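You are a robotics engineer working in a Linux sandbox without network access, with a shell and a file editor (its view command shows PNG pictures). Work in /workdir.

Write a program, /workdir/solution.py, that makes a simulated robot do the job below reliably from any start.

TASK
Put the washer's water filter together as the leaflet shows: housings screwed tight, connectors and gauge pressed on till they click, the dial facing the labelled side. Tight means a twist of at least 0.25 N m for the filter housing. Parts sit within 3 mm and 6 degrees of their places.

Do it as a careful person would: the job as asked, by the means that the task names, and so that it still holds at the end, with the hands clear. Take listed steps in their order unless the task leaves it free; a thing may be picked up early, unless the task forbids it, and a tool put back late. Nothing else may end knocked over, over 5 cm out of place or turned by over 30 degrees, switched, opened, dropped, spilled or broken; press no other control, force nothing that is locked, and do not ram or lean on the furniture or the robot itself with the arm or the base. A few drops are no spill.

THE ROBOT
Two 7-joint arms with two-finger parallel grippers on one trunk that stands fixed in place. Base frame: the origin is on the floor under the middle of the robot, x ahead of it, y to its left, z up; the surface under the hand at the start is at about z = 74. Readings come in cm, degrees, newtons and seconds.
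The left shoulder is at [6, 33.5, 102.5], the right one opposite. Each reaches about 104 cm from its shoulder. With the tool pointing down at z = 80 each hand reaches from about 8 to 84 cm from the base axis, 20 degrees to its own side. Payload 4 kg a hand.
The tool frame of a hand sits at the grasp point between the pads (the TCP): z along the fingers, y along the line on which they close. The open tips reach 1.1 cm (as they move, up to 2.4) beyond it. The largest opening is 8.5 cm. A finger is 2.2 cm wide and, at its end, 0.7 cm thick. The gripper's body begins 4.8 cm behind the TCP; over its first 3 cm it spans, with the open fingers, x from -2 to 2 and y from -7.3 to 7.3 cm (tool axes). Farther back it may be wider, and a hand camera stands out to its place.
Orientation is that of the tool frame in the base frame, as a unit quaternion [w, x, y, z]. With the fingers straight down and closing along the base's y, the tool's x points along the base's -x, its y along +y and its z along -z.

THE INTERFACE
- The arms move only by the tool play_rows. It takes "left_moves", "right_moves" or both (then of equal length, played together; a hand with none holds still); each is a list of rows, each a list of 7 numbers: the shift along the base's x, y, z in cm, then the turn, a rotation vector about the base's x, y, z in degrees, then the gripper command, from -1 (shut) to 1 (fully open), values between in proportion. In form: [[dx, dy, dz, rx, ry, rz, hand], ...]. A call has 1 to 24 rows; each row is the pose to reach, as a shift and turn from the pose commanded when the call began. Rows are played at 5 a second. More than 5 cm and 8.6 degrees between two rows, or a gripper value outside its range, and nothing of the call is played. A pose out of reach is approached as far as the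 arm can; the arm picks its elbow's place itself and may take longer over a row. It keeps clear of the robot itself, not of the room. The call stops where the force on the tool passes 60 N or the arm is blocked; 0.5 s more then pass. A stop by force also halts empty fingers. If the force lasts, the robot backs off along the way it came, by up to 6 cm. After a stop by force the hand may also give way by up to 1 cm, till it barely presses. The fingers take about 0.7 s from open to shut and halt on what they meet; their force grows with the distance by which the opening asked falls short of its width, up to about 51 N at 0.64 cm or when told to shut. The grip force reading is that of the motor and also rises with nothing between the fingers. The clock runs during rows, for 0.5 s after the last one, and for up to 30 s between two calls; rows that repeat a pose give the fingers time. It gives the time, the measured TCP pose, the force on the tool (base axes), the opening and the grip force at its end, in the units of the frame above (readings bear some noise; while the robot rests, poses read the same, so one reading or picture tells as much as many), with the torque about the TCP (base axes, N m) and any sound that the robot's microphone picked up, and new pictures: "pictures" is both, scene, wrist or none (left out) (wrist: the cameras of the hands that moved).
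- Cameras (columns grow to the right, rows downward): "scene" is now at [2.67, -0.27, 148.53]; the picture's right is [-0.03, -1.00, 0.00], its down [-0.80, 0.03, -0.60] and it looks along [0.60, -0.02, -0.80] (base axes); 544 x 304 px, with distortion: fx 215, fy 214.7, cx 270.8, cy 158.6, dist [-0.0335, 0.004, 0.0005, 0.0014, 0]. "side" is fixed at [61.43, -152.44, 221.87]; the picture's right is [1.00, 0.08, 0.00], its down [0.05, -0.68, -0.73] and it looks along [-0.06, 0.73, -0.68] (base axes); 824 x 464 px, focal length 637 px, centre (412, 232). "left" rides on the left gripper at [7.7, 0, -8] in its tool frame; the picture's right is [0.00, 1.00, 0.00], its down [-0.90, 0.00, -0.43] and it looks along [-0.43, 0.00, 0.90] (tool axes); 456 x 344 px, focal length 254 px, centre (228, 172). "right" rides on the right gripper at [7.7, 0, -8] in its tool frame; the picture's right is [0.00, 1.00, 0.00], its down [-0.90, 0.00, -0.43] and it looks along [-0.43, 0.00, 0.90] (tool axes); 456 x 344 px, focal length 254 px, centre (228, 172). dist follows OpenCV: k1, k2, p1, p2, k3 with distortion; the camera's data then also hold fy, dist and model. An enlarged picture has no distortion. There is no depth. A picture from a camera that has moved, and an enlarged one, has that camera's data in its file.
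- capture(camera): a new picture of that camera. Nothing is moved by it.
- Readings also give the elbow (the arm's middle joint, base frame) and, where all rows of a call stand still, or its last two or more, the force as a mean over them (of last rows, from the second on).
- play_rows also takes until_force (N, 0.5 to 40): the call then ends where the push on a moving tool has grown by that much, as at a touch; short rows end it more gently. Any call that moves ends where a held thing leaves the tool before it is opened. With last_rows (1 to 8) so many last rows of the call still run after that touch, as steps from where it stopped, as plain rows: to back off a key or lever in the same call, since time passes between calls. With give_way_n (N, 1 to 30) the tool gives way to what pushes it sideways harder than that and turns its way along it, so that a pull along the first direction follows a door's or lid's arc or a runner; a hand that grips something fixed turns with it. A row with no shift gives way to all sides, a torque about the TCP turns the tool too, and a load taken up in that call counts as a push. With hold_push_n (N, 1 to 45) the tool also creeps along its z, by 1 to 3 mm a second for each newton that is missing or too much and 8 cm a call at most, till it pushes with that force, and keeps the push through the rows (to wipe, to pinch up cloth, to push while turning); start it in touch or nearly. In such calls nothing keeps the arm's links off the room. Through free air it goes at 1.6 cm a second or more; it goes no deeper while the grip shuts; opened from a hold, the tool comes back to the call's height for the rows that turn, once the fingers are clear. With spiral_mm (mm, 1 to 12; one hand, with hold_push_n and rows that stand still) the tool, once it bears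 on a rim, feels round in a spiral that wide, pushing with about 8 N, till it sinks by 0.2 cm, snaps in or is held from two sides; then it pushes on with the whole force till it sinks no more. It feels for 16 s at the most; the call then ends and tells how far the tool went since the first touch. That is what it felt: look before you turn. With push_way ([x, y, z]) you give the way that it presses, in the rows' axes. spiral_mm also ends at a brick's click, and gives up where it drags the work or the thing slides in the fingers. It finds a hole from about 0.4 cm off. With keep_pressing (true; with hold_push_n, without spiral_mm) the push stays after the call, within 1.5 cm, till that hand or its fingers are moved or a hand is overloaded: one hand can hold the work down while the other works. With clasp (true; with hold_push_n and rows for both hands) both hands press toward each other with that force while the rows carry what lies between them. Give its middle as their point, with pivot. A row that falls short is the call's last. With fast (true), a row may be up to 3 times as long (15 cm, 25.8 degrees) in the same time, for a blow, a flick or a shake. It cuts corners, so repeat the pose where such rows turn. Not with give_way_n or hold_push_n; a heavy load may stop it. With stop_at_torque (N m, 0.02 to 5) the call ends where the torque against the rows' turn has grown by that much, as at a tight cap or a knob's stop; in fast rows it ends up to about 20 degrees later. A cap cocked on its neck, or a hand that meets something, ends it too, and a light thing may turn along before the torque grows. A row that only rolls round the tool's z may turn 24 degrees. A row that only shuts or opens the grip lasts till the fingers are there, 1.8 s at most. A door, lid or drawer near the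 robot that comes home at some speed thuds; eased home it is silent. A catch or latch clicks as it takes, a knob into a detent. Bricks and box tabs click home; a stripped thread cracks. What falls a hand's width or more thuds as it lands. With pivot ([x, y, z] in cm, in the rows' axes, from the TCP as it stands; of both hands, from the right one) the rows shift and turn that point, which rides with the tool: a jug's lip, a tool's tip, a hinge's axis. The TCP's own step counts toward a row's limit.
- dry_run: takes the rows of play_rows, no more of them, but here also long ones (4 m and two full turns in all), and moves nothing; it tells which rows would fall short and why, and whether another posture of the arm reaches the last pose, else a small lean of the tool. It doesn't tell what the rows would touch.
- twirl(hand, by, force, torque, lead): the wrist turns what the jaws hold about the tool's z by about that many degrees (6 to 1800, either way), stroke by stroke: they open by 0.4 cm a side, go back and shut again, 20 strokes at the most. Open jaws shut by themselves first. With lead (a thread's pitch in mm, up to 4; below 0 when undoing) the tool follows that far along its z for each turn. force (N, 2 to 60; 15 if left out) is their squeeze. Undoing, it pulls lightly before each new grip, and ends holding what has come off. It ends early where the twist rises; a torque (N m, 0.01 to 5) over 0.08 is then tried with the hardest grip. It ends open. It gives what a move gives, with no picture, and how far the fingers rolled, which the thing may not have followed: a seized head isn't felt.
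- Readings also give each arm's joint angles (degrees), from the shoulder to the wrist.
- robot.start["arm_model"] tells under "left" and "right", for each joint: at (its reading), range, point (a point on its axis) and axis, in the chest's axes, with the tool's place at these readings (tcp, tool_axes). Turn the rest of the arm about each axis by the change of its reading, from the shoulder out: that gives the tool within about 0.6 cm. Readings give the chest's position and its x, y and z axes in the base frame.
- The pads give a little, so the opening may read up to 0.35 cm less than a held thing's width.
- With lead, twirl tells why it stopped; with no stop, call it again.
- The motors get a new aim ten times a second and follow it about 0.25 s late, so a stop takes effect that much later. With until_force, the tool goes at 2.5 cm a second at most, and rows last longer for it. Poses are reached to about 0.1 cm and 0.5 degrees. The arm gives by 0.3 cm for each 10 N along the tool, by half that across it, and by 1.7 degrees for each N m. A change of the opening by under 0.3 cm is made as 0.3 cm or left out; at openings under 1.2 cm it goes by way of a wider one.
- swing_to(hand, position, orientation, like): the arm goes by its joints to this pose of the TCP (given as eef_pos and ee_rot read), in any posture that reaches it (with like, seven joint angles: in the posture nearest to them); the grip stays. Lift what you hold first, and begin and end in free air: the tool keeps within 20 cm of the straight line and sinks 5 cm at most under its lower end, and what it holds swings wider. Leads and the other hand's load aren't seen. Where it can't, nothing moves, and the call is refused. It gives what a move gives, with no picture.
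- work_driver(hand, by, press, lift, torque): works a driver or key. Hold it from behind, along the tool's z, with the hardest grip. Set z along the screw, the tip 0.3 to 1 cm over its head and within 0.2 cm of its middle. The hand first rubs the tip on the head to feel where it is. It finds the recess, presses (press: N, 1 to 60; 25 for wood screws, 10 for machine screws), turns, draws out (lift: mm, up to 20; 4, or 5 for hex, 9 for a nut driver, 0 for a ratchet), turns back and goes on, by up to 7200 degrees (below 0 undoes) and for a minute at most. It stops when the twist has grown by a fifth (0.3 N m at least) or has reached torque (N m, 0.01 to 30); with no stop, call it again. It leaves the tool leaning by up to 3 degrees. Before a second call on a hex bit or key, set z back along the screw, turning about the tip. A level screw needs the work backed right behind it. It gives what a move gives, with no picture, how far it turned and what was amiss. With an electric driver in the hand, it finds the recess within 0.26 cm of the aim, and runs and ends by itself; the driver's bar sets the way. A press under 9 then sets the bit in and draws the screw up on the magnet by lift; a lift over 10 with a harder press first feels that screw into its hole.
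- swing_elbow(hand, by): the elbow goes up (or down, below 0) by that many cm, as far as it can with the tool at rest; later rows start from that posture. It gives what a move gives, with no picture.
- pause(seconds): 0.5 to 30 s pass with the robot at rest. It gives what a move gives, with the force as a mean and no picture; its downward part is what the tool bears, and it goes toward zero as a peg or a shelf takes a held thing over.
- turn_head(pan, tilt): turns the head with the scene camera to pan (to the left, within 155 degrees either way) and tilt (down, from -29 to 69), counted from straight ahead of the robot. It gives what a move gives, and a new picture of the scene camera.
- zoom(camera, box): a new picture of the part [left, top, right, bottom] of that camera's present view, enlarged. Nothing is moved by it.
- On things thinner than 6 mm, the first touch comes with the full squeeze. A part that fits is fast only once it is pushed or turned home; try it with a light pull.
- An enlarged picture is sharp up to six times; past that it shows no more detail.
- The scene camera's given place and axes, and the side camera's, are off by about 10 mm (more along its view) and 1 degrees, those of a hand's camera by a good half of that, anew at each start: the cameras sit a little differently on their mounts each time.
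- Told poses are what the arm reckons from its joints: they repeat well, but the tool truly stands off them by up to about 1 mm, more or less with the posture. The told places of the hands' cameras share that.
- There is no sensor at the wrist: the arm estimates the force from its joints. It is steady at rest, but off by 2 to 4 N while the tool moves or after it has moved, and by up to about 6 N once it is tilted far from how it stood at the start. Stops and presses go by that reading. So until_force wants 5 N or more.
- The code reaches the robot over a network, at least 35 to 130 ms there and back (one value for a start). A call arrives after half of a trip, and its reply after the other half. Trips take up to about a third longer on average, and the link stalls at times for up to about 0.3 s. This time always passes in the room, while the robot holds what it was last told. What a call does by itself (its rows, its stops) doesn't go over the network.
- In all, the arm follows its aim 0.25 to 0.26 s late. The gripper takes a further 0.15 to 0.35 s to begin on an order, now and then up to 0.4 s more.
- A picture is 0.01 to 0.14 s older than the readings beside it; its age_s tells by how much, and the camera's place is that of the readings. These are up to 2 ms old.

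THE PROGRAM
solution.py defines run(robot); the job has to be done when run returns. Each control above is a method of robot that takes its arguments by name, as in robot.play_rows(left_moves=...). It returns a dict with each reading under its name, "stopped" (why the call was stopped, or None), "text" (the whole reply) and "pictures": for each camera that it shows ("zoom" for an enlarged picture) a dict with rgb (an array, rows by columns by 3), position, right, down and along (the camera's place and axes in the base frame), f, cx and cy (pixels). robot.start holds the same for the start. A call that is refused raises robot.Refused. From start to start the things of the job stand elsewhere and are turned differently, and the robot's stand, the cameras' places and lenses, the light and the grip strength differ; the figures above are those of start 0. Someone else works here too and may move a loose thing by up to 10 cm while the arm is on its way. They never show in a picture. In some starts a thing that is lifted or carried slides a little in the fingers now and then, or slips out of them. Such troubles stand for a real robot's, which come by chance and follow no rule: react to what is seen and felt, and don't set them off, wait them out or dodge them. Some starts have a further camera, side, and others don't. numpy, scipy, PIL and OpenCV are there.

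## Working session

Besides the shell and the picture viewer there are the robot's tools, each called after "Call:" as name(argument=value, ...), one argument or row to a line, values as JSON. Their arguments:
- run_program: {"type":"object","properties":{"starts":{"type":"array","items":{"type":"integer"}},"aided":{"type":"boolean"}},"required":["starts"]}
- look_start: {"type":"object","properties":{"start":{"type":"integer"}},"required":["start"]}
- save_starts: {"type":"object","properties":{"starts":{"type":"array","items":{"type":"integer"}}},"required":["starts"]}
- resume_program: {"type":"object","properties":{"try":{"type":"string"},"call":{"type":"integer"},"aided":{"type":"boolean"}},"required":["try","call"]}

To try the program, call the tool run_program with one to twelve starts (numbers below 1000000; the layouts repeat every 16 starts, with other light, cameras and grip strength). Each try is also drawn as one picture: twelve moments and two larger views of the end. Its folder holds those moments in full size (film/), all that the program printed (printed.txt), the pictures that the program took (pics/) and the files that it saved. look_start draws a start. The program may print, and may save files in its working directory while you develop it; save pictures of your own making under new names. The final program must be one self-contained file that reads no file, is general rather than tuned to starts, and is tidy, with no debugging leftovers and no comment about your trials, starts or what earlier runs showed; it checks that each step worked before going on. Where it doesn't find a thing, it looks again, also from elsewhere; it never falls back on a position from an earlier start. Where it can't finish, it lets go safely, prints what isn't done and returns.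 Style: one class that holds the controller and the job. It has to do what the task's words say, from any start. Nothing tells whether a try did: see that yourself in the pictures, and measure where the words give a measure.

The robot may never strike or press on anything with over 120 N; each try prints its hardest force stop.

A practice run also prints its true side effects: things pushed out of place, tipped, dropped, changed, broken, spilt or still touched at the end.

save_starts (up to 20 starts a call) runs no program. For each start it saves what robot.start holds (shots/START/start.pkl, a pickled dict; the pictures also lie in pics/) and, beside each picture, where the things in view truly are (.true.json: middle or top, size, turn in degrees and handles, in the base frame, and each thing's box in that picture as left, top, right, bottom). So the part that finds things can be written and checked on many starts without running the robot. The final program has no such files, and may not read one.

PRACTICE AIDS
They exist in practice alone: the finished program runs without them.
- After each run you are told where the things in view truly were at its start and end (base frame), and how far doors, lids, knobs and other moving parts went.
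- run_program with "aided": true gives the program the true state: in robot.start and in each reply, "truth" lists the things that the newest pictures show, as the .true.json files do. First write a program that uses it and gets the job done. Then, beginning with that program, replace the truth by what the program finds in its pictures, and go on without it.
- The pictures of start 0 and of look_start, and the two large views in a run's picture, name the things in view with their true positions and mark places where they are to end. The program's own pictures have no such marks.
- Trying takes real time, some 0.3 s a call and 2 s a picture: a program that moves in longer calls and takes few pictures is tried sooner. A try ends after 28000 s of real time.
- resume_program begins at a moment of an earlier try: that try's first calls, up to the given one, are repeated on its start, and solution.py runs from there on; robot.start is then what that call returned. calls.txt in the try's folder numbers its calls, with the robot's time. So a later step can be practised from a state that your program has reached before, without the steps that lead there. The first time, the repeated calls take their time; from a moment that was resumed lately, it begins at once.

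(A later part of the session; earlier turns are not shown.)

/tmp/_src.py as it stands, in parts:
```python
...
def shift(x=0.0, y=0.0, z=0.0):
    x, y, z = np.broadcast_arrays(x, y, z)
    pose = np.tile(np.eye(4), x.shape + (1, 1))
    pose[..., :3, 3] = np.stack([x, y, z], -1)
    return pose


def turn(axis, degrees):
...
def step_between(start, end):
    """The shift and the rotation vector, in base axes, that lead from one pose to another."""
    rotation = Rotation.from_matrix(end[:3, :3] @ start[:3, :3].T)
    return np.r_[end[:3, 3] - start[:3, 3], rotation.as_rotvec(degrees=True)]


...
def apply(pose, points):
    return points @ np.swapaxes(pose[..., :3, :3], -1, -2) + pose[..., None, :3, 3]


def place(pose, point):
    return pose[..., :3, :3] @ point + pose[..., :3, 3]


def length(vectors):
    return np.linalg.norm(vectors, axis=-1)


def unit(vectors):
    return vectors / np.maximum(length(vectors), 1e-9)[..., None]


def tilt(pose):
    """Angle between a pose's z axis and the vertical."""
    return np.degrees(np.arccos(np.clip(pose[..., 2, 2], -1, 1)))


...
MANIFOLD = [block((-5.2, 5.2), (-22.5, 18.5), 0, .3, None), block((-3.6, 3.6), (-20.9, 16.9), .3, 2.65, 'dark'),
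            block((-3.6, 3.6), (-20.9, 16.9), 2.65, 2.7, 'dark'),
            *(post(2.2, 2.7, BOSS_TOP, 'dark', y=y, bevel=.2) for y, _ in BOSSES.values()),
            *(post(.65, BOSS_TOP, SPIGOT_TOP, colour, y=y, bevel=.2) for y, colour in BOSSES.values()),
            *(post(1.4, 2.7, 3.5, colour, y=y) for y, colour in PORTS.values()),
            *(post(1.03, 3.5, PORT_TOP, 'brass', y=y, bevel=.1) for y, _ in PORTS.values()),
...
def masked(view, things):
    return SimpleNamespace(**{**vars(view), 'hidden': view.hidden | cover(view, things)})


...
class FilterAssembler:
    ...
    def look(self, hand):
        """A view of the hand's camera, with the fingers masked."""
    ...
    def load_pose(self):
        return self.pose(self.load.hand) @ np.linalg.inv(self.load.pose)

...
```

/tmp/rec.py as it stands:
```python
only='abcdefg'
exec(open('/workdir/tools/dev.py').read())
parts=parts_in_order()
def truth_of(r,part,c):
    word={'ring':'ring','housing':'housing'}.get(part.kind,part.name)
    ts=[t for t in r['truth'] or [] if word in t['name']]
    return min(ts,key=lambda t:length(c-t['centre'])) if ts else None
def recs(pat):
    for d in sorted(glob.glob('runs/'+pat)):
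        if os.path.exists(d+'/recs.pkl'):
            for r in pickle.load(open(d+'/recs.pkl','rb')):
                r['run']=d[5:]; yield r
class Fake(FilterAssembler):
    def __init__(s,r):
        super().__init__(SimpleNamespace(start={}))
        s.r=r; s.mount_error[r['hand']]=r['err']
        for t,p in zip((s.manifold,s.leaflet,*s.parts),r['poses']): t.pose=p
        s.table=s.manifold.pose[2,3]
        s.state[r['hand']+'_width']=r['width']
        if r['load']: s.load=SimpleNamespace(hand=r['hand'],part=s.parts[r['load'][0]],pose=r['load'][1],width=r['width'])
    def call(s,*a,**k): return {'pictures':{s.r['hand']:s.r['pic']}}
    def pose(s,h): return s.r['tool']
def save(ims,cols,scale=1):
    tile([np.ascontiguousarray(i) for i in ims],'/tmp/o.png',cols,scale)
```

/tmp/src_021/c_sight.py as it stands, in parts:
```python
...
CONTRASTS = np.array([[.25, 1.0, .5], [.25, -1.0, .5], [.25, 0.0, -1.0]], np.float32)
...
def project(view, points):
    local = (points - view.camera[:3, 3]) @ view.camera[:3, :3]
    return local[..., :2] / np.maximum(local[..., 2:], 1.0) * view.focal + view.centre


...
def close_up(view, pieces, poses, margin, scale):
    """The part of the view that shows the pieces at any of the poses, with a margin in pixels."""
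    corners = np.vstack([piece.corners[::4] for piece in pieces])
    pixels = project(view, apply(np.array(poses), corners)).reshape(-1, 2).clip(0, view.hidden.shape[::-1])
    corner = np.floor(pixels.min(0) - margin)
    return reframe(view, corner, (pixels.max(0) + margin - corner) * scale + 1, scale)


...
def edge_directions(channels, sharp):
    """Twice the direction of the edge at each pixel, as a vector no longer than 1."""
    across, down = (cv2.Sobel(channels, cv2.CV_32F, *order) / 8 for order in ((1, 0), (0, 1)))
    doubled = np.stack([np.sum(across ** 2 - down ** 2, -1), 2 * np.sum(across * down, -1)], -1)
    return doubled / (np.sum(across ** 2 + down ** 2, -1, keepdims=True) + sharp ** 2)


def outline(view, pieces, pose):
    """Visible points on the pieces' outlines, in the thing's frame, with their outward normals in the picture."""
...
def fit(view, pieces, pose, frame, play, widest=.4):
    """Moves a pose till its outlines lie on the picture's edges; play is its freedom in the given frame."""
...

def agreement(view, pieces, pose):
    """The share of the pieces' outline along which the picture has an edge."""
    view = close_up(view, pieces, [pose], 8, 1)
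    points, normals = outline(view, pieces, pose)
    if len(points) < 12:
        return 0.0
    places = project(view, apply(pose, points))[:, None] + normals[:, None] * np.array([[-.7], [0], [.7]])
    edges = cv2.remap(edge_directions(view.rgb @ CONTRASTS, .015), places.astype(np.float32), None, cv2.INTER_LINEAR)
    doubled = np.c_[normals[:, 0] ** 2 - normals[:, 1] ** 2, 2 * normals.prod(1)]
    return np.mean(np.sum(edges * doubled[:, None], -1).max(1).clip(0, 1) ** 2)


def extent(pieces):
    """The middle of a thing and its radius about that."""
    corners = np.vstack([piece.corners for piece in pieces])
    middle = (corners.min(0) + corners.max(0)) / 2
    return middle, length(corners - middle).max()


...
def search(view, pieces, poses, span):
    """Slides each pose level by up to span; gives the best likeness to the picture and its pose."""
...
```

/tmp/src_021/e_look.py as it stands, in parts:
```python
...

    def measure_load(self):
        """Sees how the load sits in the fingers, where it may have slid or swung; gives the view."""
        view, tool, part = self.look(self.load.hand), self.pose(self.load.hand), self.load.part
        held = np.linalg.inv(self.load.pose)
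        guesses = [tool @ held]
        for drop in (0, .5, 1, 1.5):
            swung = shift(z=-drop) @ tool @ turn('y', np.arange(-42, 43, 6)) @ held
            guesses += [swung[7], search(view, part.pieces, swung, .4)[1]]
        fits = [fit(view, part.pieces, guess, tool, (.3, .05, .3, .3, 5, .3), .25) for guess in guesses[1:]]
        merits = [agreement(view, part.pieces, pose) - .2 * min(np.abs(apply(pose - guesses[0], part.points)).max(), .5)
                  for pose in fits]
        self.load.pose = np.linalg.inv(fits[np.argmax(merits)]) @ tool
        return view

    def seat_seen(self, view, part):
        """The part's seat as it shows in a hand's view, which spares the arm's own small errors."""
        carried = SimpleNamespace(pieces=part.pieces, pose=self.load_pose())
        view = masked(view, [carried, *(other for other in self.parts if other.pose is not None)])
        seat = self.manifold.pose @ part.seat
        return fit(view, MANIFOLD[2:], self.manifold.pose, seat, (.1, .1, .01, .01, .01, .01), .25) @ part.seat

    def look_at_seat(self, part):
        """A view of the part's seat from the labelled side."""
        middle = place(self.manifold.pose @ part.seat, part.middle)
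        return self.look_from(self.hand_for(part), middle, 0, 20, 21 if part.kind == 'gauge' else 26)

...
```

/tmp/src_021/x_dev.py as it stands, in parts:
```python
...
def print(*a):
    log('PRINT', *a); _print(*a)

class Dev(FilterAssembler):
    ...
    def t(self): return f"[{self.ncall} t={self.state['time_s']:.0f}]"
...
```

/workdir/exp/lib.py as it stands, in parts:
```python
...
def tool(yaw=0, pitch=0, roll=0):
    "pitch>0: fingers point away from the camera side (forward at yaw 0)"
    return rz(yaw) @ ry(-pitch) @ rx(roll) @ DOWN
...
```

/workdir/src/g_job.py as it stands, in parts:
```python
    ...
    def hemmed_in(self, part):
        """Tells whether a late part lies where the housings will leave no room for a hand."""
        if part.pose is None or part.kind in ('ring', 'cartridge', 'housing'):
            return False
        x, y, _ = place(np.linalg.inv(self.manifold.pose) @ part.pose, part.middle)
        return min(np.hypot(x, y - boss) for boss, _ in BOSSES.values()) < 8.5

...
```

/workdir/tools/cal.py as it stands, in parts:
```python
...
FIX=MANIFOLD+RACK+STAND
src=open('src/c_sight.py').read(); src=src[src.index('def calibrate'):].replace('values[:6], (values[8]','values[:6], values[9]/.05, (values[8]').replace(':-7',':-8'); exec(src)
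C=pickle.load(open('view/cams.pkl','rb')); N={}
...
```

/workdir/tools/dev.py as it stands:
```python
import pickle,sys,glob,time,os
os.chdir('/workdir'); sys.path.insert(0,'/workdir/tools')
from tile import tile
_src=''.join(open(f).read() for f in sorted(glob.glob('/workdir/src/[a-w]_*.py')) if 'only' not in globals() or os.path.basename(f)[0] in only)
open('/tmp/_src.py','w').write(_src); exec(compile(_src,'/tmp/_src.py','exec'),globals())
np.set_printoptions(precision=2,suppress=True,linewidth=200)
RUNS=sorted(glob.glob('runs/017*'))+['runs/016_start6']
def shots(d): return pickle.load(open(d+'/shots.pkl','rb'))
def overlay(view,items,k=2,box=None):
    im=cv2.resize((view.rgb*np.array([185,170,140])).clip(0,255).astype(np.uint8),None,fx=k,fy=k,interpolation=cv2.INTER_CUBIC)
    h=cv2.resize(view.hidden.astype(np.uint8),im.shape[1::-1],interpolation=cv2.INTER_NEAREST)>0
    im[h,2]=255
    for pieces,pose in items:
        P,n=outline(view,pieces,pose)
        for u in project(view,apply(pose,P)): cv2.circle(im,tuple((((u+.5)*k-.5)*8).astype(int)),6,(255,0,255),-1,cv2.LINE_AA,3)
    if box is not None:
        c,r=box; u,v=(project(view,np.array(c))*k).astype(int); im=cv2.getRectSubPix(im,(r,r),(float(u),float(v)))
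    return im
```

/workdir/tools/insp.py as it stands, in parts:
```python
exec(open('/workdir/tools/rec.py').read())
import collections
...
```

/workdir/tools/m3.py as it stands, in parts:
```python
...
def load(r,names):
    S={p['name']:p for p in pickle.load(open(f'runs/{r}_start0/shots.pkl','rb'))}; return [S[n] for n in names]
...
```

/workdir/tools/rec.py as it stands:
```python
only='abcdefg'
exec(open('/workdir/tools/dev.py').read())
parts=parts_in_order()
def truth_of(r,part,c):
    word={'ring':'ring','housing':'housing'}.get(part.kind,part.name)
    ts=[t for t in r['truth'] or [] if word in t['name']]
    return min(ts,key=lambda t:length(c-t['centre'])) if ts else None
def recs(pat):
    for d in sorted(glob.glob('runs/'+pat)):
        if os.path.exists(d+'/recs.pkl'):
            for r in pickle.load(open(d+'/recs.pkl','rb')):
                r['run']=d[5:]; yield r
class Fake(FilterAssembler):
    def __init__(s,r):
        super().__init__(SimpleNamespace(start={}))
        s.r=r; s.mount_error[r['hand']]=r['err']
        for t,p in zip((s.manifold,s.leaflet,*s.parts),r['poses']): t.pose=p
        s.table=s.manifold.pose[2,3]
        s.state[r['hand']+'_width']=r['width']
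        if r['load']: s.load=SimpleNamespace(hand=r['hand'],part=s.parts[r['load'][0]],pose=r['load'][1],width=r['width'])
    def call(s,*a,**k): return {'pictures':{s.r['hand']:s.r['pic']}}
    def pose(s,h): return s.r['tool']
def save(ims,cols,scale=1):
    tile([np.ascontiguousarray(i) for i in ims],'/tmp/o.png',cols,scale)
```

View /tmp/o.png

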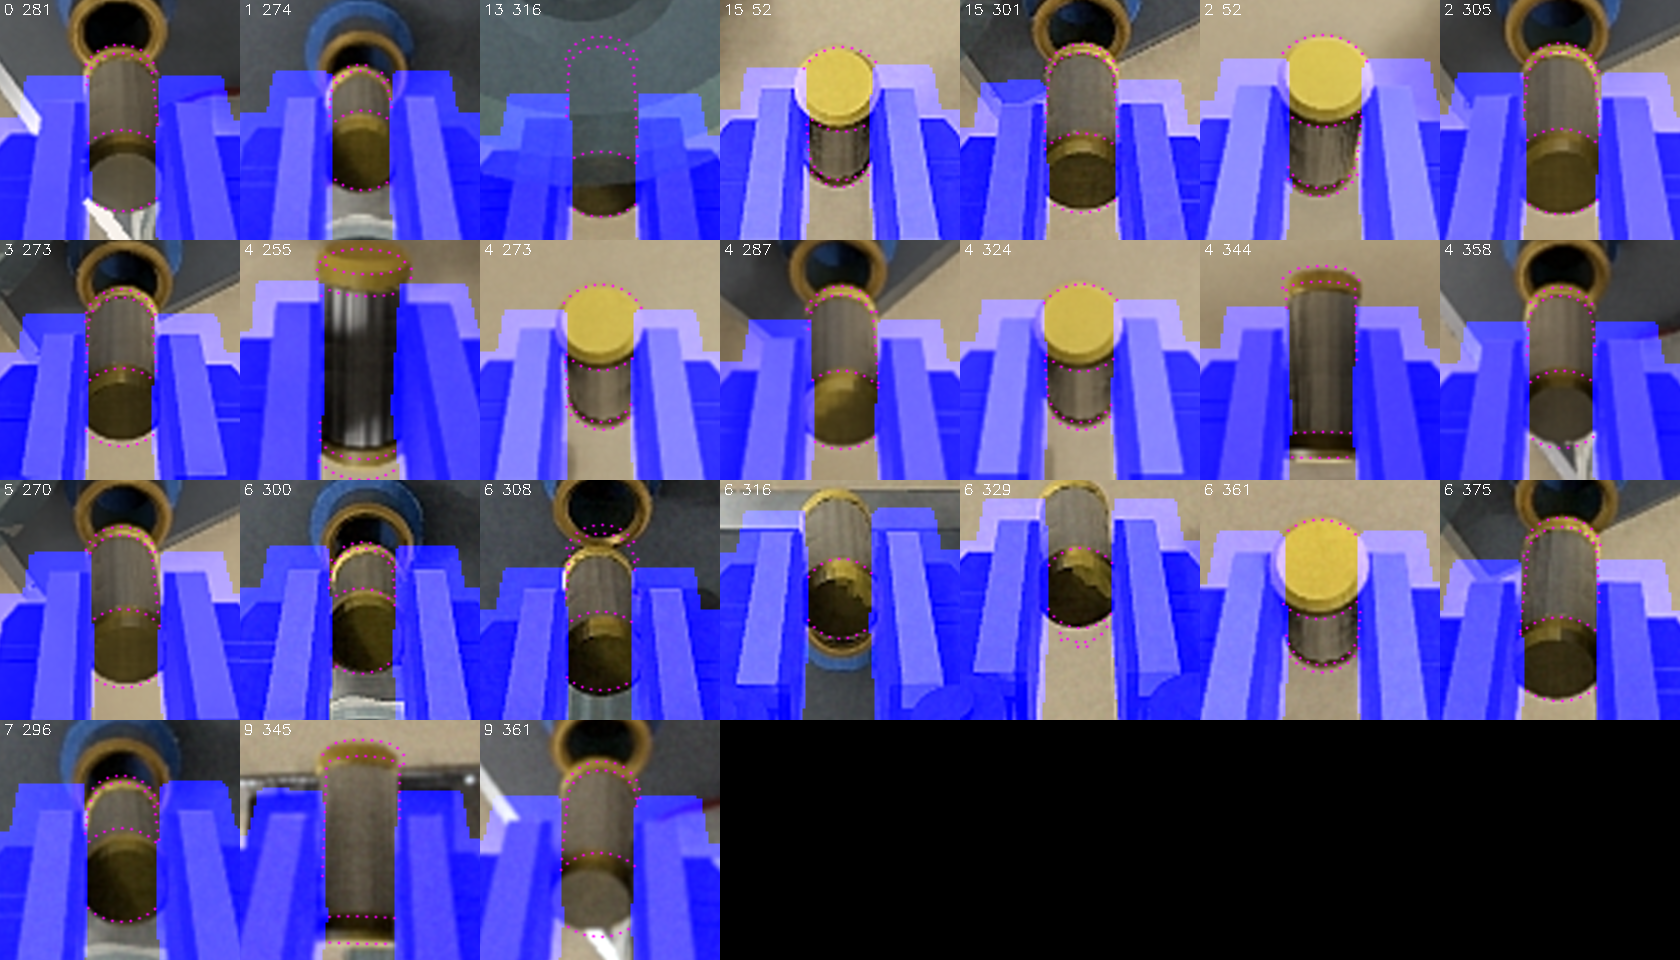

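```bash
cd /workdir && python - <<'E'
import re
p='src/c_sight.py'; s=open(p).read()
old=s[s.index('def agreement('):s.index('def extent(')]
new='''def edge_marks(view, pieces, pose):
    """For points along the pieces' visible outline, from 0 to 1: how plainly the picture has an edge there."""
    view = close_up(view, pieces, [pose], 8, 1)
    points, normals = outline(view, pieces, pose)
    if len(points) < 12:
        return np.zeros(1)
    places = project(view, apply(pose, points))[:, None] + normals[:, None] * np.array([[-.7], [0], [.7]])
    edges = cv2.remap(edge_directions(view.rgb @ CONTRASTS, .015), places.astype(np.float32), None, cv2.INTER_LINEAR)
    doubled = np.c_[normals[:, 0] ** 2 - normals[:, 1] ** 2, 2 * normals.prod(1)]
    return np.sum(edges * doubled[:, None], -1).max(1).clip(0, 1) ** 2


def agreement(view, pieces, pose):
    return edge_marks(view, pieces, pose).mean()


def evidence(view, pieces, pose):
    """Like agreement, but growing with the length of outline that is borne out."""
    return np.sum(edge_marks(view, pieces, pose) - .45)


def line_of_sight(view, point):
    """A frame at the point whose z runs along the camera's ray."""
    z = unit(point - view.camera[:3, 3])
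    y = unit(np.cross(z, view.camera[:3, 0]))
    frame = shift(*point)
    frame[:3, :3] = np.stack([np.cross(y, z), y, z], -1)
    return frame


'''
s=s.replace(old,new); open(p,'w').write(s)
E
cat > /tmp/v.py <<'E'
exec(open('/workdir/tools/rec.py').read())
import collections
rng=np.random.default_rng(0); out=[]
for k,r in enumerate(recs('021_start*')):
    if r['tag'].startswith('load') and r['load'] and k%2==int(sys.argv[1]):
        f=Fake(r); part=f.load.part; P=f.load_pose(); tool=r['tool']; c=place(P,part.middle); t=truth_of(r,part,c)
        if t is None or length(c-t['centre'])>3: continue
        if part.kind in('ring','cartridge','housing') and rng.random()<.6: continue
        view=f.look(r['hand']); ok=length(c-t['centre'])<.25 and min(abs(tilt(P)-t['tilt']),abs(180-tilt(P)-t['tilt']))<2.5
        for mode in ('none','slide') if ok else ('real',):
            dz,ang=(0,0) if mode!='slide' else (rng.uniform(.2,1.2),rng.uniform(-12,12))
            B=shift(z=dz)@tool@turn('y',ang)@np.linalg.inv(tool)@P; held=np.linalg.inv(tool)@B
            fits=[fit(view,part.pieces,B,line_of_sight(view,tool[:3,3]),(.1,.1,.01,1,.2,.2),.2)]
            for drop in (0,.5,1,1.5):
                swung=shift(z=-drop)@tool@turn('y',np.arange(-42,43,6))@held
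                for g in (swung[7],search(view,part.pieces,swung,.4)[1]): fits.append(fit(view,part.pieces,g,tool,(.3,.05,.3,.3,5,.3),.25))
            ms=[edge_marks(view,part.pieces,p) for p in fits]
            out.append(dict(id=(r['run'][9:],r['call']),kind=part.kind,mode=mode,dz=dz,ang=ang,ms=ms,fits=fits,P=P,B=B,t=t,mid=part.middle))
pickle.dump(out,open(f'/tmp/ld{sys.argv[1]}.pkl','wb'))
E
python /tmp/v.py 0 & python /tmp/v.py 1; wait
cat > /tmp/w.py <<'E'
exec(open('/workdir/tools/rec.py').read())
import collections
out=sum((pickle.load(open(f'/tmp/ld{k}.pkl','rb')) for k in (0,1)),[])
def run(base,rel,ab,pen,show=False):
    E=collections.defaultdict(list)
    for o in out:
        ev=np.array([np.sum(m-base) for m in o['ms']]); n=len(o['ms'][0])
        ang=np.array([length(step_between(o['B'],p)[3:]) for p in o['fits']])
        ev=ev-pen*n*ang/45
        ev[0]+=rel*n+ab
        k=ev.argmax(); Q=o['fits'][k]
        ref=o['P']; e=length((Q-ref)[:2,3]); a=np.degrees(np.arccos(min(1,Q[:3,2]@ref[:3,2])))
        if o['mode']=='real':
            if show: print(o['id'],o['kind'],k,'before',place(ref,o['mid'])-o['t']['centre'],'after',place(Q,o['mid'])-o['t']['centre'],round(tilt(Q)),o['t']['tilt'])
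            continue
        E[o['kind'],o['mode']].append((e,abs((Q-ref)[2,3]),a,k>0))
        if show and (e>.35 or a>4): print(o['id'],o['kind'],o['mode'],round(o['dz'],1),round(o['ang']),k,(Q-ref)[:3,3],round(a,1))
    if show:
        for k in sorted(E): print(k,len(E[k]),'mean',np.mean(E[k],0),'max',np.max(E[k],0))
    print(base,rel,ab,pen,[(m,sum(e[0]>.3 for k in E if k[1]==m for e in E[k]),sum(e[3] for k in E if k[1]==m for e in E[k])) for m in('none','slide')])
for base in (.3,.45):
  for rel in (.05,.1,.15):
    for pen in (0,.1): run(base,rel,0,pen)
run(.45,.1,0,.1,True)
E
python /tmp/w.py
```

```text
0.3 0.05 0 0 [('none', np.int64(3), np.int64(8)), ('slide', np.int64(27), np.int64(123))]
0.3 0.05 0 0.1 [('none', np.int64(1), np.int64(7)), ('slide', np.int64(25), np.int64(123))]
0.3 0.1 0 0 [('none', np.int64(2), np.int64(3)), ('slide', np.int64(27), np.int64(119))]
0.3 0.1 0 0.1 [('none', np.int64(1), np.int64(3)), ('slide', np.int64(26), np.int64(118))]
0.3 0.15 0 0 [('none', np.int64(2), np.int64(3)), ('slide', np.int64(28), np.int64(114))]
0.3 0.15 0 0.1 [('none', np.int64(0), np.int64(2)), ('slide', np.int64(28), np.int64(113))]
0.45 0.05 0 0 [('none', np.int64(2), np.int64(7)), ('slide', np.int64(24), np.int64(125))]
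0.45 0.05 0 0.1 [('none', np.int64(1), np.int64(7)), ('slide', np.int64(22), np.int64(124))]
0.45 0.1 0 0 [('none', np.int64(2), np.int64(3)), ('slide', np.int64(25), np.int64(119))]
0.45 0.1 0 0.1 [('none', np.int64(0), np.int64(2)), ('slide', np.int64(23), np.int64(118))]
0.45 0.15 0 0 [('none', np.int64(1), np.int64(2)), ('slide', np.int64(26), np.int64(114))]
0.45 0.15 0 0.1 [('none', np.int64(0), np.int64(2)), ('slide', np.int64(24), np.int64(113))]
('0', 209) housing 6 before [-0.02 -0.2   1.23] after [0.26 0.15 0.14] 4 2
('0', 281) strainer slide 1.1 8 2 [0.99 1.88 1.54] 27.9
('0', 414) gauge 0 before [-0.02  0.03  0.4 ] after [ 0.04 -0.04  0.41] 0 0
('2', 178) cartridge 6 before [0.03 0.02 0.36] after [ 0.03 -0.03 -0.03] 1 1
('3', 50) ring slide 0.7 6 0 [-0.4   0.1   0.59] 6.0
('3', 198) housing slide 1.1 11 6 [ 0.16 -0.57  0.44] 9.2
('3', 273) strainer slide 1.1 12 2 [-0.88 -1.5   1.19] 16.4
('4', 219) housing slide 0.2 5 2 [0.17 0.4  0.06] 4.3
('4', 460) gauge 6 before [-0.01 -0.36  0.65] after [ 0.03  0.01 -0.13] 97 98
('4', 477) gauge 0 before [ 0.    0.01 -0.22] after [ 0.04 -0.03 -0.26] 1 3
('6', 162) housing 7 before [ 0.22 -0.36  2.41] after [ 0.04 -0.08  0.96] 1 0
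('6', 300) strainer slide 0.8 8 2 [0.08 1.13 1.02] 14.8
('6', 316) strainer 2 before [ 0.13 -0.65 -1.56] after [ 0.12 -0.87 -1.65] 9 36
('7', 52) ring slide 0.5 5 0 [-0.39  0.04  0.32] 5.1
('7', 127) cartridge slide 0.3 9 0 [0.   1.01 0.43] 6.9
('0', 48) ring 0 before [-0.01 -0.08  0.1 ] after [-0.04 -0.05  0.08] 0 4
('0', 245) housing slide 0.7 10 8 [-0.76 -0.54 -0.15] 5.2
('0', 299) connector slide 0.2 6 0 [-0.15  0.12  0.36] 4.6
('0', 422) gauge 4 before [-0.   -0.27  1.11] after [-0.12 -0.11  0.34] 5 6
('10', 50) ring slide 0.3 8 0 [-0.38 -0.07  0.25] 7.3
('10', 74) ring slide 0.4 9 0 [0.32 0.23 0.45] 8.4
('13', 316) strainer slide 0.7 7 3 [-0.01 -0.75  0.27] 8.0
('13', 411) gauge 6 before [-0.37  0.47  1.18] after [ 0.04 -0.12 -0.21] 82 86
('15', 390) gauge slide 1.1 -9 4 [ 0.12 -0.77  0.2 ] 4.9
('2', 68) ring slide 0.2 9 0 [0.21 0.2  0.31] 7.9
('2', 269) housing 5 before [ 0.1  -0.08  0.64] after [-0.02  0.13 -0.09] 0 2
('2', 338) connector slide 0.2 6 0 [-0.14 -0.22  0.36] 4.9
('2', 418) gauge 0 before [-0.23 -0.04 -0.05] after [-0.23 -0.02 -0.09] 0 7
('4', 184) housing slide 0.8 11 5 [-0.23  0.54 -0.09] 7.0
('4', 255) strainer slide 0.8 2 3 [0.17 0.1  0.29] 4.8
('4', 344) strainer slide 0.2 8 2 [-0.35 -0.71 -0.15] 9.7
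('4', 358) strainer slide 0.6 8 2 [0.94 1.61 1.01] 21.0
('4', 428) connector slide 0.3 4 0 [-0.1   0.36  0.26] 3.2
('5', 52) ring slide 0.3 9 0 [-0.45  0.03  0.28] 8.0
('6', 52) ring slide 0.9 11 4 [-0.2  -0.23  0.36] 5.0
('6', 73) ring slide 0.9 9 5 [ 0.25 -0.17  0.12] 4.7
('6', 308) strainer 4 before [0.03 0.4  0.16] after [ 0.04 -0.1  -0.19] 4 7
('6', 329) strainer 2 before [ 0.2  -0.67 -1.7 ] after [ 0.12 -0.57 -1.49] 6 45
('7', 216) housing 5 before [-0.06 -0.02  0.79] after [ 0.05  0.14 -0.05] 1 2
('7', 296) strainer slide 0.9 -8 2 [0.02 1.33 1.26] 17.7
('9', 73) ring slide 0.7 10 1 [0.17 0.02 0.2 ] 4.7
('9', 103) cartridge slide 1.1 -9 6 [0.21 0.87 0.18] 6.5
('cartridge', 'none') 16 mean [0.05 0.02 0.19 0.  ] max [0.11 0.06 0.42 0.  ]
('cartridge', 'slide') 16 mean [0.18 0.11 1.44 0.88] max [1.01 0.43 6.94 1.  ]
('connector', 'none') 48 mean [0.05 0.03 0.24 0.  ] max [0.13 0.14 0.61 0.  ]
('connector', 'slide') 48 mean [0.09 0.13 1.19 0.92] max [0.37 0.58 4.88 1.  ]
('gauge', 'none') 8 mean [0.09 0.03 0.34 0.  ] max [0.16 0.08 1.02 0.  ]
('gauge', 'slide') 8 mean [0.23 0.12 1.91 0.88] max [0.78 0.34 4.9  1.  ]
('housing', 'none') 23 mean [0.11 0.04 0.71 0.09] max [0.28 0.2  3.24 1.  ]
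('housing', 'slide') 23 mean [0.21 0.09 2.25 0.96] max [0.93 0.44 9.2  1.  ]
('ring', 'none') 20 mean [0.09 0.05 0.3  0.  ] max [0.19 0.12 0.68 0.  ]
('ring', 'slide') 20 mean [0.22 0.2  4.12 0.7 ] max [0.45 0.59 8.38 1.  ]
('strainer', 'none') 19 mean [0.05 0.02 0.19 0.  ] max [0.08 0.05 0.53 0.  ]
('strainer', 'slide') 19 mean [0.6  0.5  6.99 0.89] max [ 2.13  1.54 27.92  1.  ]
0.45 0.1 0 0.1 [('none', np.int64(0), np.int64(2)), ('slide', np.int64(23), np.int64(118))]
```

```bash
cd /workdir && python - <<'E'
p='src/e_look.py'; s=open(p).read()
old=s[s.index('    def measure_load('):s.index('    def look_at_seat(')]
new='''    def measure_load(self):
        """Sees how the load sits in the fingers: as it was taken, or else slid down or swung. Gives the view."""
        view, tool, pieces = self.look(self.load.hand), self.pose(self.load.hand), self.load.part.pieces
        taken, grip = self.load_pose(), tool[:3, 3]
        guesses = [(0, fit(view, pieces, taken, line_of_sight(view, grip), (.1, .1, .01, 1, .2, .2), .2))]
        for slid in shift(z=-np.arange(.4, 2.5, .4)) @ taken:
            guesses.append((.07, fit(view, pieces, slid, shift(*grip), (.02, .02, .3, .5, .5, .2), .25)))
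        for slid in shift(z=-np.array([0, .7, 1.4])) @ tool:
            swung = search(view, pieces, slid @ turn('y', np.arange(-42, 43, 6)) @ np.linalg.inv(tool) @ taken, .4)[1]
            guesses.append((.2, fit(view, pieces, swung, tool, (.3, .05, .3, .3, 5, .3), .25)))
        size = len(edge_marks(view, pieces, taken))
        _, pose = max(guesses, key=lambda guess: evidence(view, pieces, guess[1]) - size * guess[0])
        self.load.pose = np.linalg.inv(pose) @ tool
        return view

    def seat_seen(self, view, part):
        """The part's seat as it shows in a hand's view, which spares the camera's small errors."""
        carried = SimpleNamespace(pieces=part.pieces, pose=self.load_pose())
        view = masked(view, [carried, *(other for other in self.parts if other.pose is not None)])
        pieces = [piece for piece in MANIFOLD[3:] if abs(piece.middle[1] - part.seat[1, 3]) < 1]
        frame = line_of_sight(view, place(self.manifold.pose, pieces[-1].middle))
        return fit(view, pieces, self.manifold.pose, frame, (.07, .07, .01, .01, .01, .01), .2) @ part.seat

'''
s=s.replace(old,new); open(p,'w').write(s)
E
cat > tools/loads.py <<'E'
exec(open('/workdir/tools/rec.py').read())
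import collections
rng=np.random.default_rng(0); E=collections.defaultdict(list); t0=time.time(); n=0
for k,r in enumerate(recs(sys.argv[1])):
    if r['tag'].startswith('load') and r['load'] and k%2==int(sys.argv[2]):
        f=Fake(r); part=f.load.part; P=f.load_pose(); tool=r['tool']; c=place(P,part.middle); t=truth_of(r,part,c)
        if t is None or length(c-t['centre'])>3: continue
        if length(c-t['centre'])>.25 or min(abs(tilt(P)-t['tilt']),abs(180-tilt(P)-t['tilt']))>2.5:
            f.measure_load(); Q=f.load_pose(); print('real',r['run'],r['call'],part.kind,c-t['centre'],'->',place(Q,part.middle)-t['centre'],round(tilt(Q)),t['tilt']); continue
        if part.kind in('ring','cartridge','connector') and rng.random()<.5: continue
        for mode in ('none','slide'):
            dz,ang=(0,0) if mode=='none' else (rng.uniform(.2,1.2),rng.uniform(-2,2))
            f.load.pose=np.linalg.inv(shift(z=dz)@tool@turn('y',ang)@np.linalg.inv(tool)@P)@tool
            v=f.measure_load(); Q=f.load_pose(); n+=1
            e=length((Q-P)[:2,3]); a=np.degrees(np.arccos(min(1,Q[:3,2]@P[:3,2])))
            E[part.kind,mode].append((e,abs((Q-P)[2,3]),a))
            if e>.35 or a>3.5: print(r['run'],r['call'],part.name,mode,round(dz,1),round(ang),'err',(Q-P)[:3,3],round(a,1))
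            seat=f.manifold.pose@part.seat
            if mode=='none' and length((P-seat)[:2,3])<1:
                S=f.seat_seen(v,part); true_seat=np.round(f.manifold.pose[:2,3])+[0,part.seat[1,3]]
                rel=(place(Q,part.middle)-S[:3,3])[:2]-(np.array(t['centre'])[:2]-true_seat); rel0=(c-seat[:3,3])[:2]-(np.array(t['centre'])[:2]-true_seat)
                E[part.kind,'rel new/blind'].append((length(rel),length(rel0),0))
for k in sorted(E): print(k,len(E[k]),'mean',np.mean(E[k],0),'max',np.max(E[k],0))
print((time.time()-t0)/n)
E
python tools/loads.py '021_start*' 0 > /tmp/a.txt & python tools/loads.py '021_start*' 1 > /tmp/b.txt; wait; cat /tmp/a.txt /tmp/b.txt | cut -c1-150
```

```text
real 021_start0 209 housing [-0.02 -0.2   1.23] -> [ 0.16 -0.03  0.11] 1 2
021_start0 281 strainer slide 1.1 1 err [0.98 1.86 1.46] 29.4
real 021_start0 414 gauge [-0.02  0.03  0.4 ] -> [ 0.04 -0.04  0.41] 0 0
021_start1 235 housing of the resin stage slide 0.4 1 err [ 0.22  0.35 -0.12] 4.1
021_start2 124 sediment cartridge slide 0.6 -2 err [0.33 1.05 0.44] 9.5
real 021_start2 178 cartridge [0.03 0.02 0.36] -> [ 0.03 -0.03 -0.03] 1 1
021_start4 219 housing of the resin stage slide 1.2 0 err [0.18 0.41 0.07] 4.4
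real 021_start4 460 gauge [-0.01 -0.36  0.65] -> [ 0.03  0.02 -0.14] 97 98
real 021_start4 477 gauge [ 0.    0.01 -0.22] -> [ 0.04 -0.03 -0.26] 1 3
real 021_start6 162 housing [ 0.22 -0.36  2.41] -> [ 0.24 -0.32 -0.42] 1 0
021_start6 300 strainer slide 1.1 -1 err [0.09 1.06 0.76] 15.7
real 021_start6 316 strainer [ 0.13 -0.65 -1.56] -> [ 0.12 -0.87 -1.65] 9 36
('cartridge', 'none') 9 mean [0.04 0.03 0.34] max [0.08 0.14 1.45]
('cartridge', 'rel new/blind') 9 mean [0.08 0.07 0.  ] max [0.15 0.16 0.  ]
('cartridge', 'slide') 9 mean [0.17 0.09 1.41] max [1.1  0.44 9.54]
('connector', 'none') 10 mean [0.06 0.04 0.23] max [0.13 0.14 0.61]
('connector', 'rel new/blind') 3 mean [0.07 0.09 0.  ] max [0.09 0.11 0.  ]
('connector', 'slide') 10 mean [0.06 0.14 1.07] max [0.12 0.39 1.97]
('gauge', 'none') 3 mean [0.08 0.03 0.11] max [0.11 0.08 0.29]
('gauge', 'rel new/blind') 3 mean [0.08 0.14 0.  ] max [0.12 0.18 0.  ]
('gauge', 'slide') 3 mean [0.08 0.06 0.69] max [0.09 0.09 0.87]
('housing', 'none') 26 mean [0.11 0.03 0.86] max [0.29 0.13 3.24]
('housing', 'rel new/blind') 13 mean [0.05 0.08 0.  ] max [0.08 0.12 0.  ]
('housing', 'slide') 26 mean [0.12 0.06 0.96] max [0.45 0.15 4.38]
('ring', 'none') 12 mean [0.07 0.04 0.28] max [0.12 0.09 0.53]
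('ring', 'rel new/blind') 12 mean [0.08 0.06 0.  ] max [0.13 0.12 0.  ]
('ring', 'slide') 12 mean [0.08 0.13 1.01] max [0.26 0.47 1.87]
('strainer', 'none') 9 mean [0.05 0.02 0.17] max [0.07 0.05 0.46]
('strainer', 'rel new/blind') 7 mean [0.06 0.07 0.  ] max [0.1 0.1 0. ]
('strainer', 'slide') 9 mean [0.4  0.34 5.71] max [ 2.11  1.46 29.4 ]
0.28811760225157806
real 021_start0 48 ring [-0.01 -0.08  0.1 ] -> [-0.04 -0.05  0.08] 0 4
real 021_start0 84 ring [ 0.14 -0.12  0.26] -> [-0.01 -0.01  0.17] 0 0
real 021_start0 171 housing [-0.09 -0.05  0.23] -> [-0.07  0.02  0.21] 2 3
021_start0 245 housing of the resin stage none 0 0 err [-1.02 -0.79 -0.09] 7.7
real 021_start0 422 gauge [-0.   -0.27  1.11] -> [ 0.01 -0.11  0.1 ] 5 6
real 021_start13 411 gauge [-0.37  0.47  1.18] -> [ 0.06 -0.14 -0.24] 82 86
real 021_start15 263 housing [ 0.11 -0.1   0.04] -> [ 0.08 -0.14 -0.02] 1 3
real 021_start2 269 housing [ 0.1  -0.08  0.64] -> [ 0.1  -0.08 -0.04] 4 2
real 021_start2 418 gauge [-0.23 -0.04 -0.05] -> [-0.23 -0.02 -0.09] 0 7
real 021_start3 235 housing [0.09 0.02 0.1 ] -> [0.03 0.01 0.1 ] 1 3
021_start4 358 strainer slide 0.8 -1 err [0.95 1.63 1.03] 21.5
real 021_start6 113 cartridge [0.12 0.06 0.22] -> [0.04 0.07 0.2 ] 1 0
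real 021_start6 308 strainer [0.03 0.4  0.16] -> [0.03 0.33 0.21] 1 7
real 021_start6 329 strainer [ 0.2  -0.67 -1.7 ] -> [ 0.12 -0.57 -1.49] 6 45
real 021_start7 216 housing [-0.06 -0.02  0.79] -> [ 0.03  0.07 -0.04] 2 2
021_start9 156 resin cartridge none 0 0 err [ 0.18 -0.71 -0.19] 6.3
('cartridge', 'none') 8 mean [0.15 0.04 0.98] max [0.73 0.19 6.34]
('cartridge', 'rel new/blind') 8 mean [0.08 0.08 0.  ] max [0.27 0.13 0.  ]
('cartridge', 'slide') 8 mean [0.11 0.08 0.86] max [0.17 0.33 1.81]
('connector', 'none') 15 mean [0.05 0.03 0.24] max [0.12 0.13 0.53]
('connector', 'rel new/blind') 6 mean [0.05 0.07 0.  ] max [0.08 0.12 0.  ]
('connector', 'slide') 15 mean [0.08 0.13 0.81] max [0.21 0.35 1.76]
('gauge', 'none') 5 mean [0.1  0.03 0.47] max [0.16 0.08 1.02]
('gauge', 'rel new/blind') 4 mean [0.07 0.13 0.  ] max [0.09 0.16 0.  ]
('gauge', 'slide') 5 mean [0.11 0.15 1.01] max [0.19 0.31 1.98]
('housing', 'none') 30 mean [0.15 0.03 1.  ] max [1.29 0.12 7.68]
('housing', 'rel new/blind') 17 mean [0.05 0.07 0.  ] max [0.16 0.2  0.  ]
('housing', 'slide') 30 mean [0.13 0.06 0.96] max [0.29 0.38 3.17]
('ring', 'none') 6 mean [0.15 0.08 0.33] max [0.16 0.12 0.48]
('ring', 'rel new/blind') 6 mean [0.05 0.17 0.  ] max [0.11 0.24 0.  ]
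('ring', 'slide') 6 mean [0.09 0.12 1.17] max [0.21 0.2  1.51]
('strainer', 'none') 10 mean [0.05 0.02 0.21] max [0.08 0.04 0.53]
('strainer', 'rel new/blind') 5 mean [0.06 0.08 0.  ] max [0.12 0.15 0.  ]
('strainer', 'slide') 10 mean [0.24 0.15 3.1 ] max [ 1.89  1.03 21.51]
0.29997145001952713
```

```bash
cd /workdir && python - <<'E'
p='src/e_look.py'; s=open(p).read()
s=s.replace('''        size = len(edge_marks(view, pieces, taken))
        _, pose = max(guesses, key=lambda guess: evidence(view, pieces, guess[1]) - size * guess[0])
        self.load.pose = np.linalg.inv(pose) @ tool
''','''        marks = [edge_marks(view, pieces, pose) for _, pose in guesses]
        merits = [np.sum(seen - .45) / max(map(len, marks)) - doubt for seen, (doubt, _) in zip(marks, guesses)]
        self.load.pose = np.linalg.inv(guesses[np.argmax(merits)][1]) @ tool
''').replace("guesses.append((.2, fit","guesses.append((.25, fit").replace("guesses.append((.07, fit","guesses.append((.06, fit")
open(p,'w').write(s)
p='src/c_sight.py'; s=open(p).read()
s=s.replace(s[s.index('def evidence('):s.index('def line_of_sight(')],''); open(p,'w').write(s)
E
python tools/loads.py '021_start*' 0 > /tmp/a.txt & python tools/loads.py '021_start*' 1 > /tmp/b.txt; wait; cat /tmp/a.txt /tmp/b.txt | grep -v "^(" | cut -c1-150
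```

```text
real 021_start0 209 housing [-0.02 -0.2   1.23] -> [ 0.16 -0.03  0.11] 1 2
real 021_start0 414 gauge [-0.02  0.03  0.4 ] -> [ 0.04 -0.04  0.41] 0 0
021_start1 235 housing of the resin stage slide 0.4 1 err [ 0.22  0.35 -0.12] 4.1
real 021_start2 178 cartridge [0.03 0.02 0.36] -> [ 0.03 -0.03 -0.03] 1 1
021_start4 219 housing of the resin stage slide 1.2 0 err [0.18 0.41 0.07] 4.4
real 021_start4 460 gauge [-0.01 -0.36  0.65] -> [ 0.01 -0.34  0.29] 90 98
real 021_start4 477 gauge [ 0.    0.01 -0.22] -> [ 0.04 -0.03 -0.26] 1 3
real 021_start6 162 housing [ 0.22 -0.36  2.41] -> [ 0.24 -0.32 -0.42] 1 0
real 021_start6 316 strainer [ 0.13 -0.65 -1.56] -> [ 0.09 -0.64 -1.56] 0 36
0.3018097842949024
real 021_start0 48 ring [-0.01 -0.08  0.1 ] -> [-0.04 -0.05  0.08] 0 4
real 021_start0 84 ring [ 0.14 -0.12  0.26] -> [-0.01 -0.01  0.17] 0 0
real 021_start0 171 housing [-0.09 -0.05  0.23] -> [-0.07  0.02  0.21] 2 3
real 021_start0 422 gauge [-0.   -0.27  1.11] -> [ 0.01 -0.16  1.1 ] 0 6
real 021_start13 411 gauge [-0.37  0.47  1.18] -> [ 0.06 -0.14 -0.24] 82 86
real 021_start15 263 housing [ 0.11 -0.1   0.04] -> [ 0.08 -0.14 -0.02] 1 3
real 021_start2 269 housing [ 0.1  -0.08  0.64] -> [ 0.1  -0.08 -0.04] 4 2
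real 021_start2 418 gauge [-0.23 -0.04 -0.05] -> [-0.23 -0.02 -0.09] 0 7
real 021_start3 235 housing [0.09 0.02 0.1 ] -> [0.03 0.01 0.1 ] 1 3
real 021_start6 113 cartridge [0.12 0.06 0.22] -> [0.04 0.07 0.2 ] 1 0
real 021_start6 308 strainer [0.03 0.4  0.16] -> [0.03 0.33 0.21] 1 7
real 021_start6 329 strainer [ 0.2  -0.67 -1.7 ] -> [ 0.16 -0.66 -1.7 ] 0 45
real 021_start7 216 housing [-0.06 -0.02  0.79] -> [ 0.03  0.07 -0.04] 2 2
0.31194862803897344
```

```bash
cd /workdir && sed -n 24,52p runs/021_start10/log.txt | cut -c1-200; cat tools/parts.py | head -40; cat tools/heads.py
```

```text
[93 t=145]  seat [60.92 -6.23 76.64] [-0. -0.]
[98 t=151]  inspect (array([ 0.04, -0.13, -0.01]), np.float64(0.76)) at [60.95 -6.36 76.88] tilt 0 err [-0.05 -0.06 -0.02] true tilt 0
[98 t=151] PLAN sediment cartridge at [ 79.18 -12.55  77.99] tilt 0 err [-0 right hold 1 w 3.78 seat 0.8s
[101 t=153]  locate at [ 79.01 -12.49  77.99] tilt 0 err [-0.19  0.01 -0.01] true tilt 0
[104 t=159]  take w 3.76 gf 43.3 off [ 0.    0.03  0.06 -0.04 -0.43  0.18] F [0.7, -1.1, 1.5]
[106 t=162]    CALLFAIL play_rows the sediment cartridge slipped out of the fingers stopped in row 8 (right hand): the held thing left the tool; the commanded pose is now the measured one
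PRINT Looking again, as the sediment cartridge slipped out of the fingers.
[112 t=173]  inspect None NONE
[122 t=179] stock: leaflet [87.64  6.   74.17] missing []
[122 t=179] PLAN sediment cartridge at [ 69.44 -29.42  77.99] tilt 0 err [   right hold 1 w 3.78 seat 0.6s
[125 t=192]  locate at [ 69.28 -29.34  77.99] tilt 0 err [  1.98 -42.54   2.09] true tilt 90
[130 t=199]  take w 3.76 gf 43.9 off [-0.01  0.04  0.01 -0.58  0.29 -0.05] F [0.1, -0.1, 0.0]
[134 t=204]  load change [-0.05 -0.1  -0.02 -0.97 -0.03  0.01] ] tilt 1 err [-6.41 -3.08  9.44] true tilt 90 agree 0.75 w 3.76
[134 t=204]  seat [60.86 10.13 78.3 ] [-0.04 -0.04]
[139 t=210]  inspect (array([-0.01,  0.  ,  0.13]), np.float64(0.91)) at [60.86 10.22 82.43] tilt 1 err [-6.44 -2.98  6.53] true tilt 90
[139 t=210] PLAN carbon cartridge at [59.17 -9.35 80.18] tilt 90 err [ -1. left hold 4 w 3.78 seat 1.3s
[145 t=227]  locate at [57.83 -0.25 80.18] tilt 90 err [ -3.17 -10.45  -2.12] true tilt 0
[145 t=227] PLAN carbon cartridge at [57.83 -0.25 80.18] tilt 90 err [ -3. right hold 6 w 3.78 seat 1.0s
[151 t=248]    SWING 3.4
[153 t=249]  locate at [67.01 13.06 75.88] tilt 90 err [ 6.01  2.86 -6.42] true tilt 0
PRINT Looking again, as no hand can take the carbon cartridge where it is.
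[161 t=267]  inspect None NONE
[171 t=273] stock: leaflet [87.64  6.   74.17] missing []
[171 t=273] PLAN carbon cartridge at [59.17 -9.22 80.18] tilt 90 err [ -1. left hold 4 w 3.78 seat 0.9s
[175 t=290]  locate at [57.85 -0.41 80.18] tilt 90 err [ -3.15 -10.61  -2.12] true tilt 0
[175 t=290] PLAN carbon cartridge at [57.85 -0.41 80.18] tilt 90 err [ -3. right hold 6 w 3.78 seat 0.9s
[181 t=308]  locate at [67.01 13.06 75.88] tilt 90 err [ 6.01  2.86 -6.42] true tilt 0
PRINT Looking again, as no hand can take the carbon cartridge where it is.
[189 t=328]  inspect None NONE
only='abc'
exec(open('/workdir/tools/dev.py').read())
FIX=MANIFOLD+RACK+STAND
CAM=pickle.load(open('view/cams2.pkl','rb'))
K={'sediment cartridge':(cartridge('white'),8,1.89),'carbon cartridge':(cartridge('black'),8,1.89),'resin cartridge':(cartridge('orange'),8,1.89),
 'inlet connector':(connector('blue'),6,1.38),'outlet connector':(connector('green'),6,1.38),'filter housing':(HOUSING,9.65,2.75),'mesh strainer':(STRAINER,3.2,.7),'pressure gauge':(GAUGE,6.7,.98)}
def handview(d,s):
    h=s['cam']; err,M=CAM[d,h]; F=SimpleNamespace(pieces=fingers(s[h+'_width']),pose=s[h+'_pose'])
    v=make_view(s,camera_pose(s)@err,[F,SimpleNamespace(pieces=FIX,pose=M)]); v.hidden=cover(v,[F]); return v
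def locate(v,t):
    pcs,H,r=K[t['name']]; at=shift(*t['centre'][:2],74)
    poses=[at] if t['tilt']<20 else [at@shift(z=r)@turn('z',y)@turn('y',-90)@shift(z=-H/2) for y in range(0,360,15)]
    sc,P=search(v,pcs,poses,1.5); c=apply(P,np.array([[0,0,H/2]]))[0]
    return sc,fit(v,pcs,P,shift(*c),(1,1,.1,3,3,10) if t['tilt']>20 else (1,1,.05,.3,.3,1))
if __name__=='__main__':
  stat={};E={};ims=[];POS={}
  for d in RUNS:
    for i,s in enumerate(shots(d)):
        if s['name']!='full': continue
        v=handview(d,s); t=s['target']; pcs,H,r=K[t['name']]; sc,P=locate(v,t); c=apply(P,np.array([[0,0,H/2]]))[0]
        e=c-t['centre']; E.setdefault(t['name'],[]).append(np.r_[sc,e]); POS[d,i]=P
        if length(e)>.25: print(d[-2:],t['name'],round(sc,2),e,round(float(tilt(P))),t['tilt']); ims.append(overlay(v,[(pcs,P)],2,(t['centre'],300))); continue
        lg=np.log(v.rgb+.06)-np.log(1.06); sh=np.stack([lg[...,0]-lg[...,1],lg[...,2]-lg[...,1],lg[...,1]],-1)
        for pc,pose,nm in ((pcs,P,t['name'].split()[-1][:4]),(FIX,CAM[d,s['cam']][1],'fix')):
            L=draw(v,pc,pose)[0]*~v.hidden
            for k,p in enumerate(pc):
                m=cv2.erode((L==k+1).astype(np.uint8),np.ones((3,3)))>0
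                if m.sum()>10: x=sh[m]; stat.setdefault((p.colour or '-',nm),[]).append(x[np.random.randint(len(x),size=200)])
        x=sh[~v.hidden&~cover(v,[SimpleNamespace(pieces=pcs,pose=P),SimpleNamespace(pieces=FIX,pose=CAM[d,s['cam']][1])])]; stat.setdefault(('table',''),[]).append(x[np.random.randint(len(x),size=200)])
  for n,e in E.items(): e=np.array(e); print(n,len(e),'min score',e[:,0].min().round(2),'med',np.median(e,0),'mad',np.median(abs(e-np.median(e,0)),0))
  for k in sorted(stat): x=np.vstack(stat[k]); print(k,len(stat[k]),*np.percentile(x,[10,50,90],axis=0).T)
  pickle.dump(POS,open('view/pos.pkl','wb')); pickle.dump(stat,open('view/stat.pkl','wb'))
  if ims: tile(ims[:15],'view/a.png',5,.9)
only='abcde'
exec(open('/workdir/tools/dev.py').read())
out=[]
V=pickle.load(open('view/heads.pkl','rb'))
class D(FilterAssembler):
    def refine(self,view,wanted,pose):
        r=super().refine(view,wanted,pose); self.scores.setdefault(wanted.name[:3]+wanted.name[-9:-6],[]).append(round(float(r[0]),2)); return r
F={}
for d in RUNS:
    v,M,truth,err=V[d]; s=shots(d)[7]
    A=D(SimpleNamespace(start={})); A.scores={}
    if len(sys.argv)>1: A.parts[-1].pieces[2].colour=None
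    t1=time.time()
    A.manifold.pose=M
    A.leaflet.pose=A.find(make_view(s,camera_pose(s)@err,A.known()),A.leaflet); t2=time.time()
    A.spot_parts(v); t3=time.time()
    print(d,'times',round(t2-t1,1),round(t3-t2,1),'leaflet',None if A.leaflet.pose is None else step_between(np.eye(4),A.leaflet.pose))
    res=[]
    for p in A.parts:
        if p.pose is None: res.append(p.name+' MISSING'); continue
        c=apply(p.pose,p.middle[None])[0]
        word={'ring':'ring','housing':'housing'}.get(p.kind,p.name)
        cand=[t for t in truth if word in t['name']]
        if not cand: res.append(p.name+' notruth'); continue
        t=min(cand,key=lambda t:length(c-t['centre']))
        e=c-t['centre']
        if length(e)>.4: res.append(f'{p.name} {e}')
    print('   ',res); print('   ',{k:x for k,x in A.scores.items() if len(x)>1 or x[0]<.7})
    F[d]=[t.pose for t in (A.manifold,A.leaflet,*A.parts)]
    v.hidden[:]=False
    out.append(overlay(v,[(t.pieces,t.pose) for t in A.known()[1:]],1))
pickle.dump(F,open('view/found.pkl','wb'))
tile(out[:6],'view/a.png',2,.6);tile(out[6:],'view/b.png',2,.6)
```

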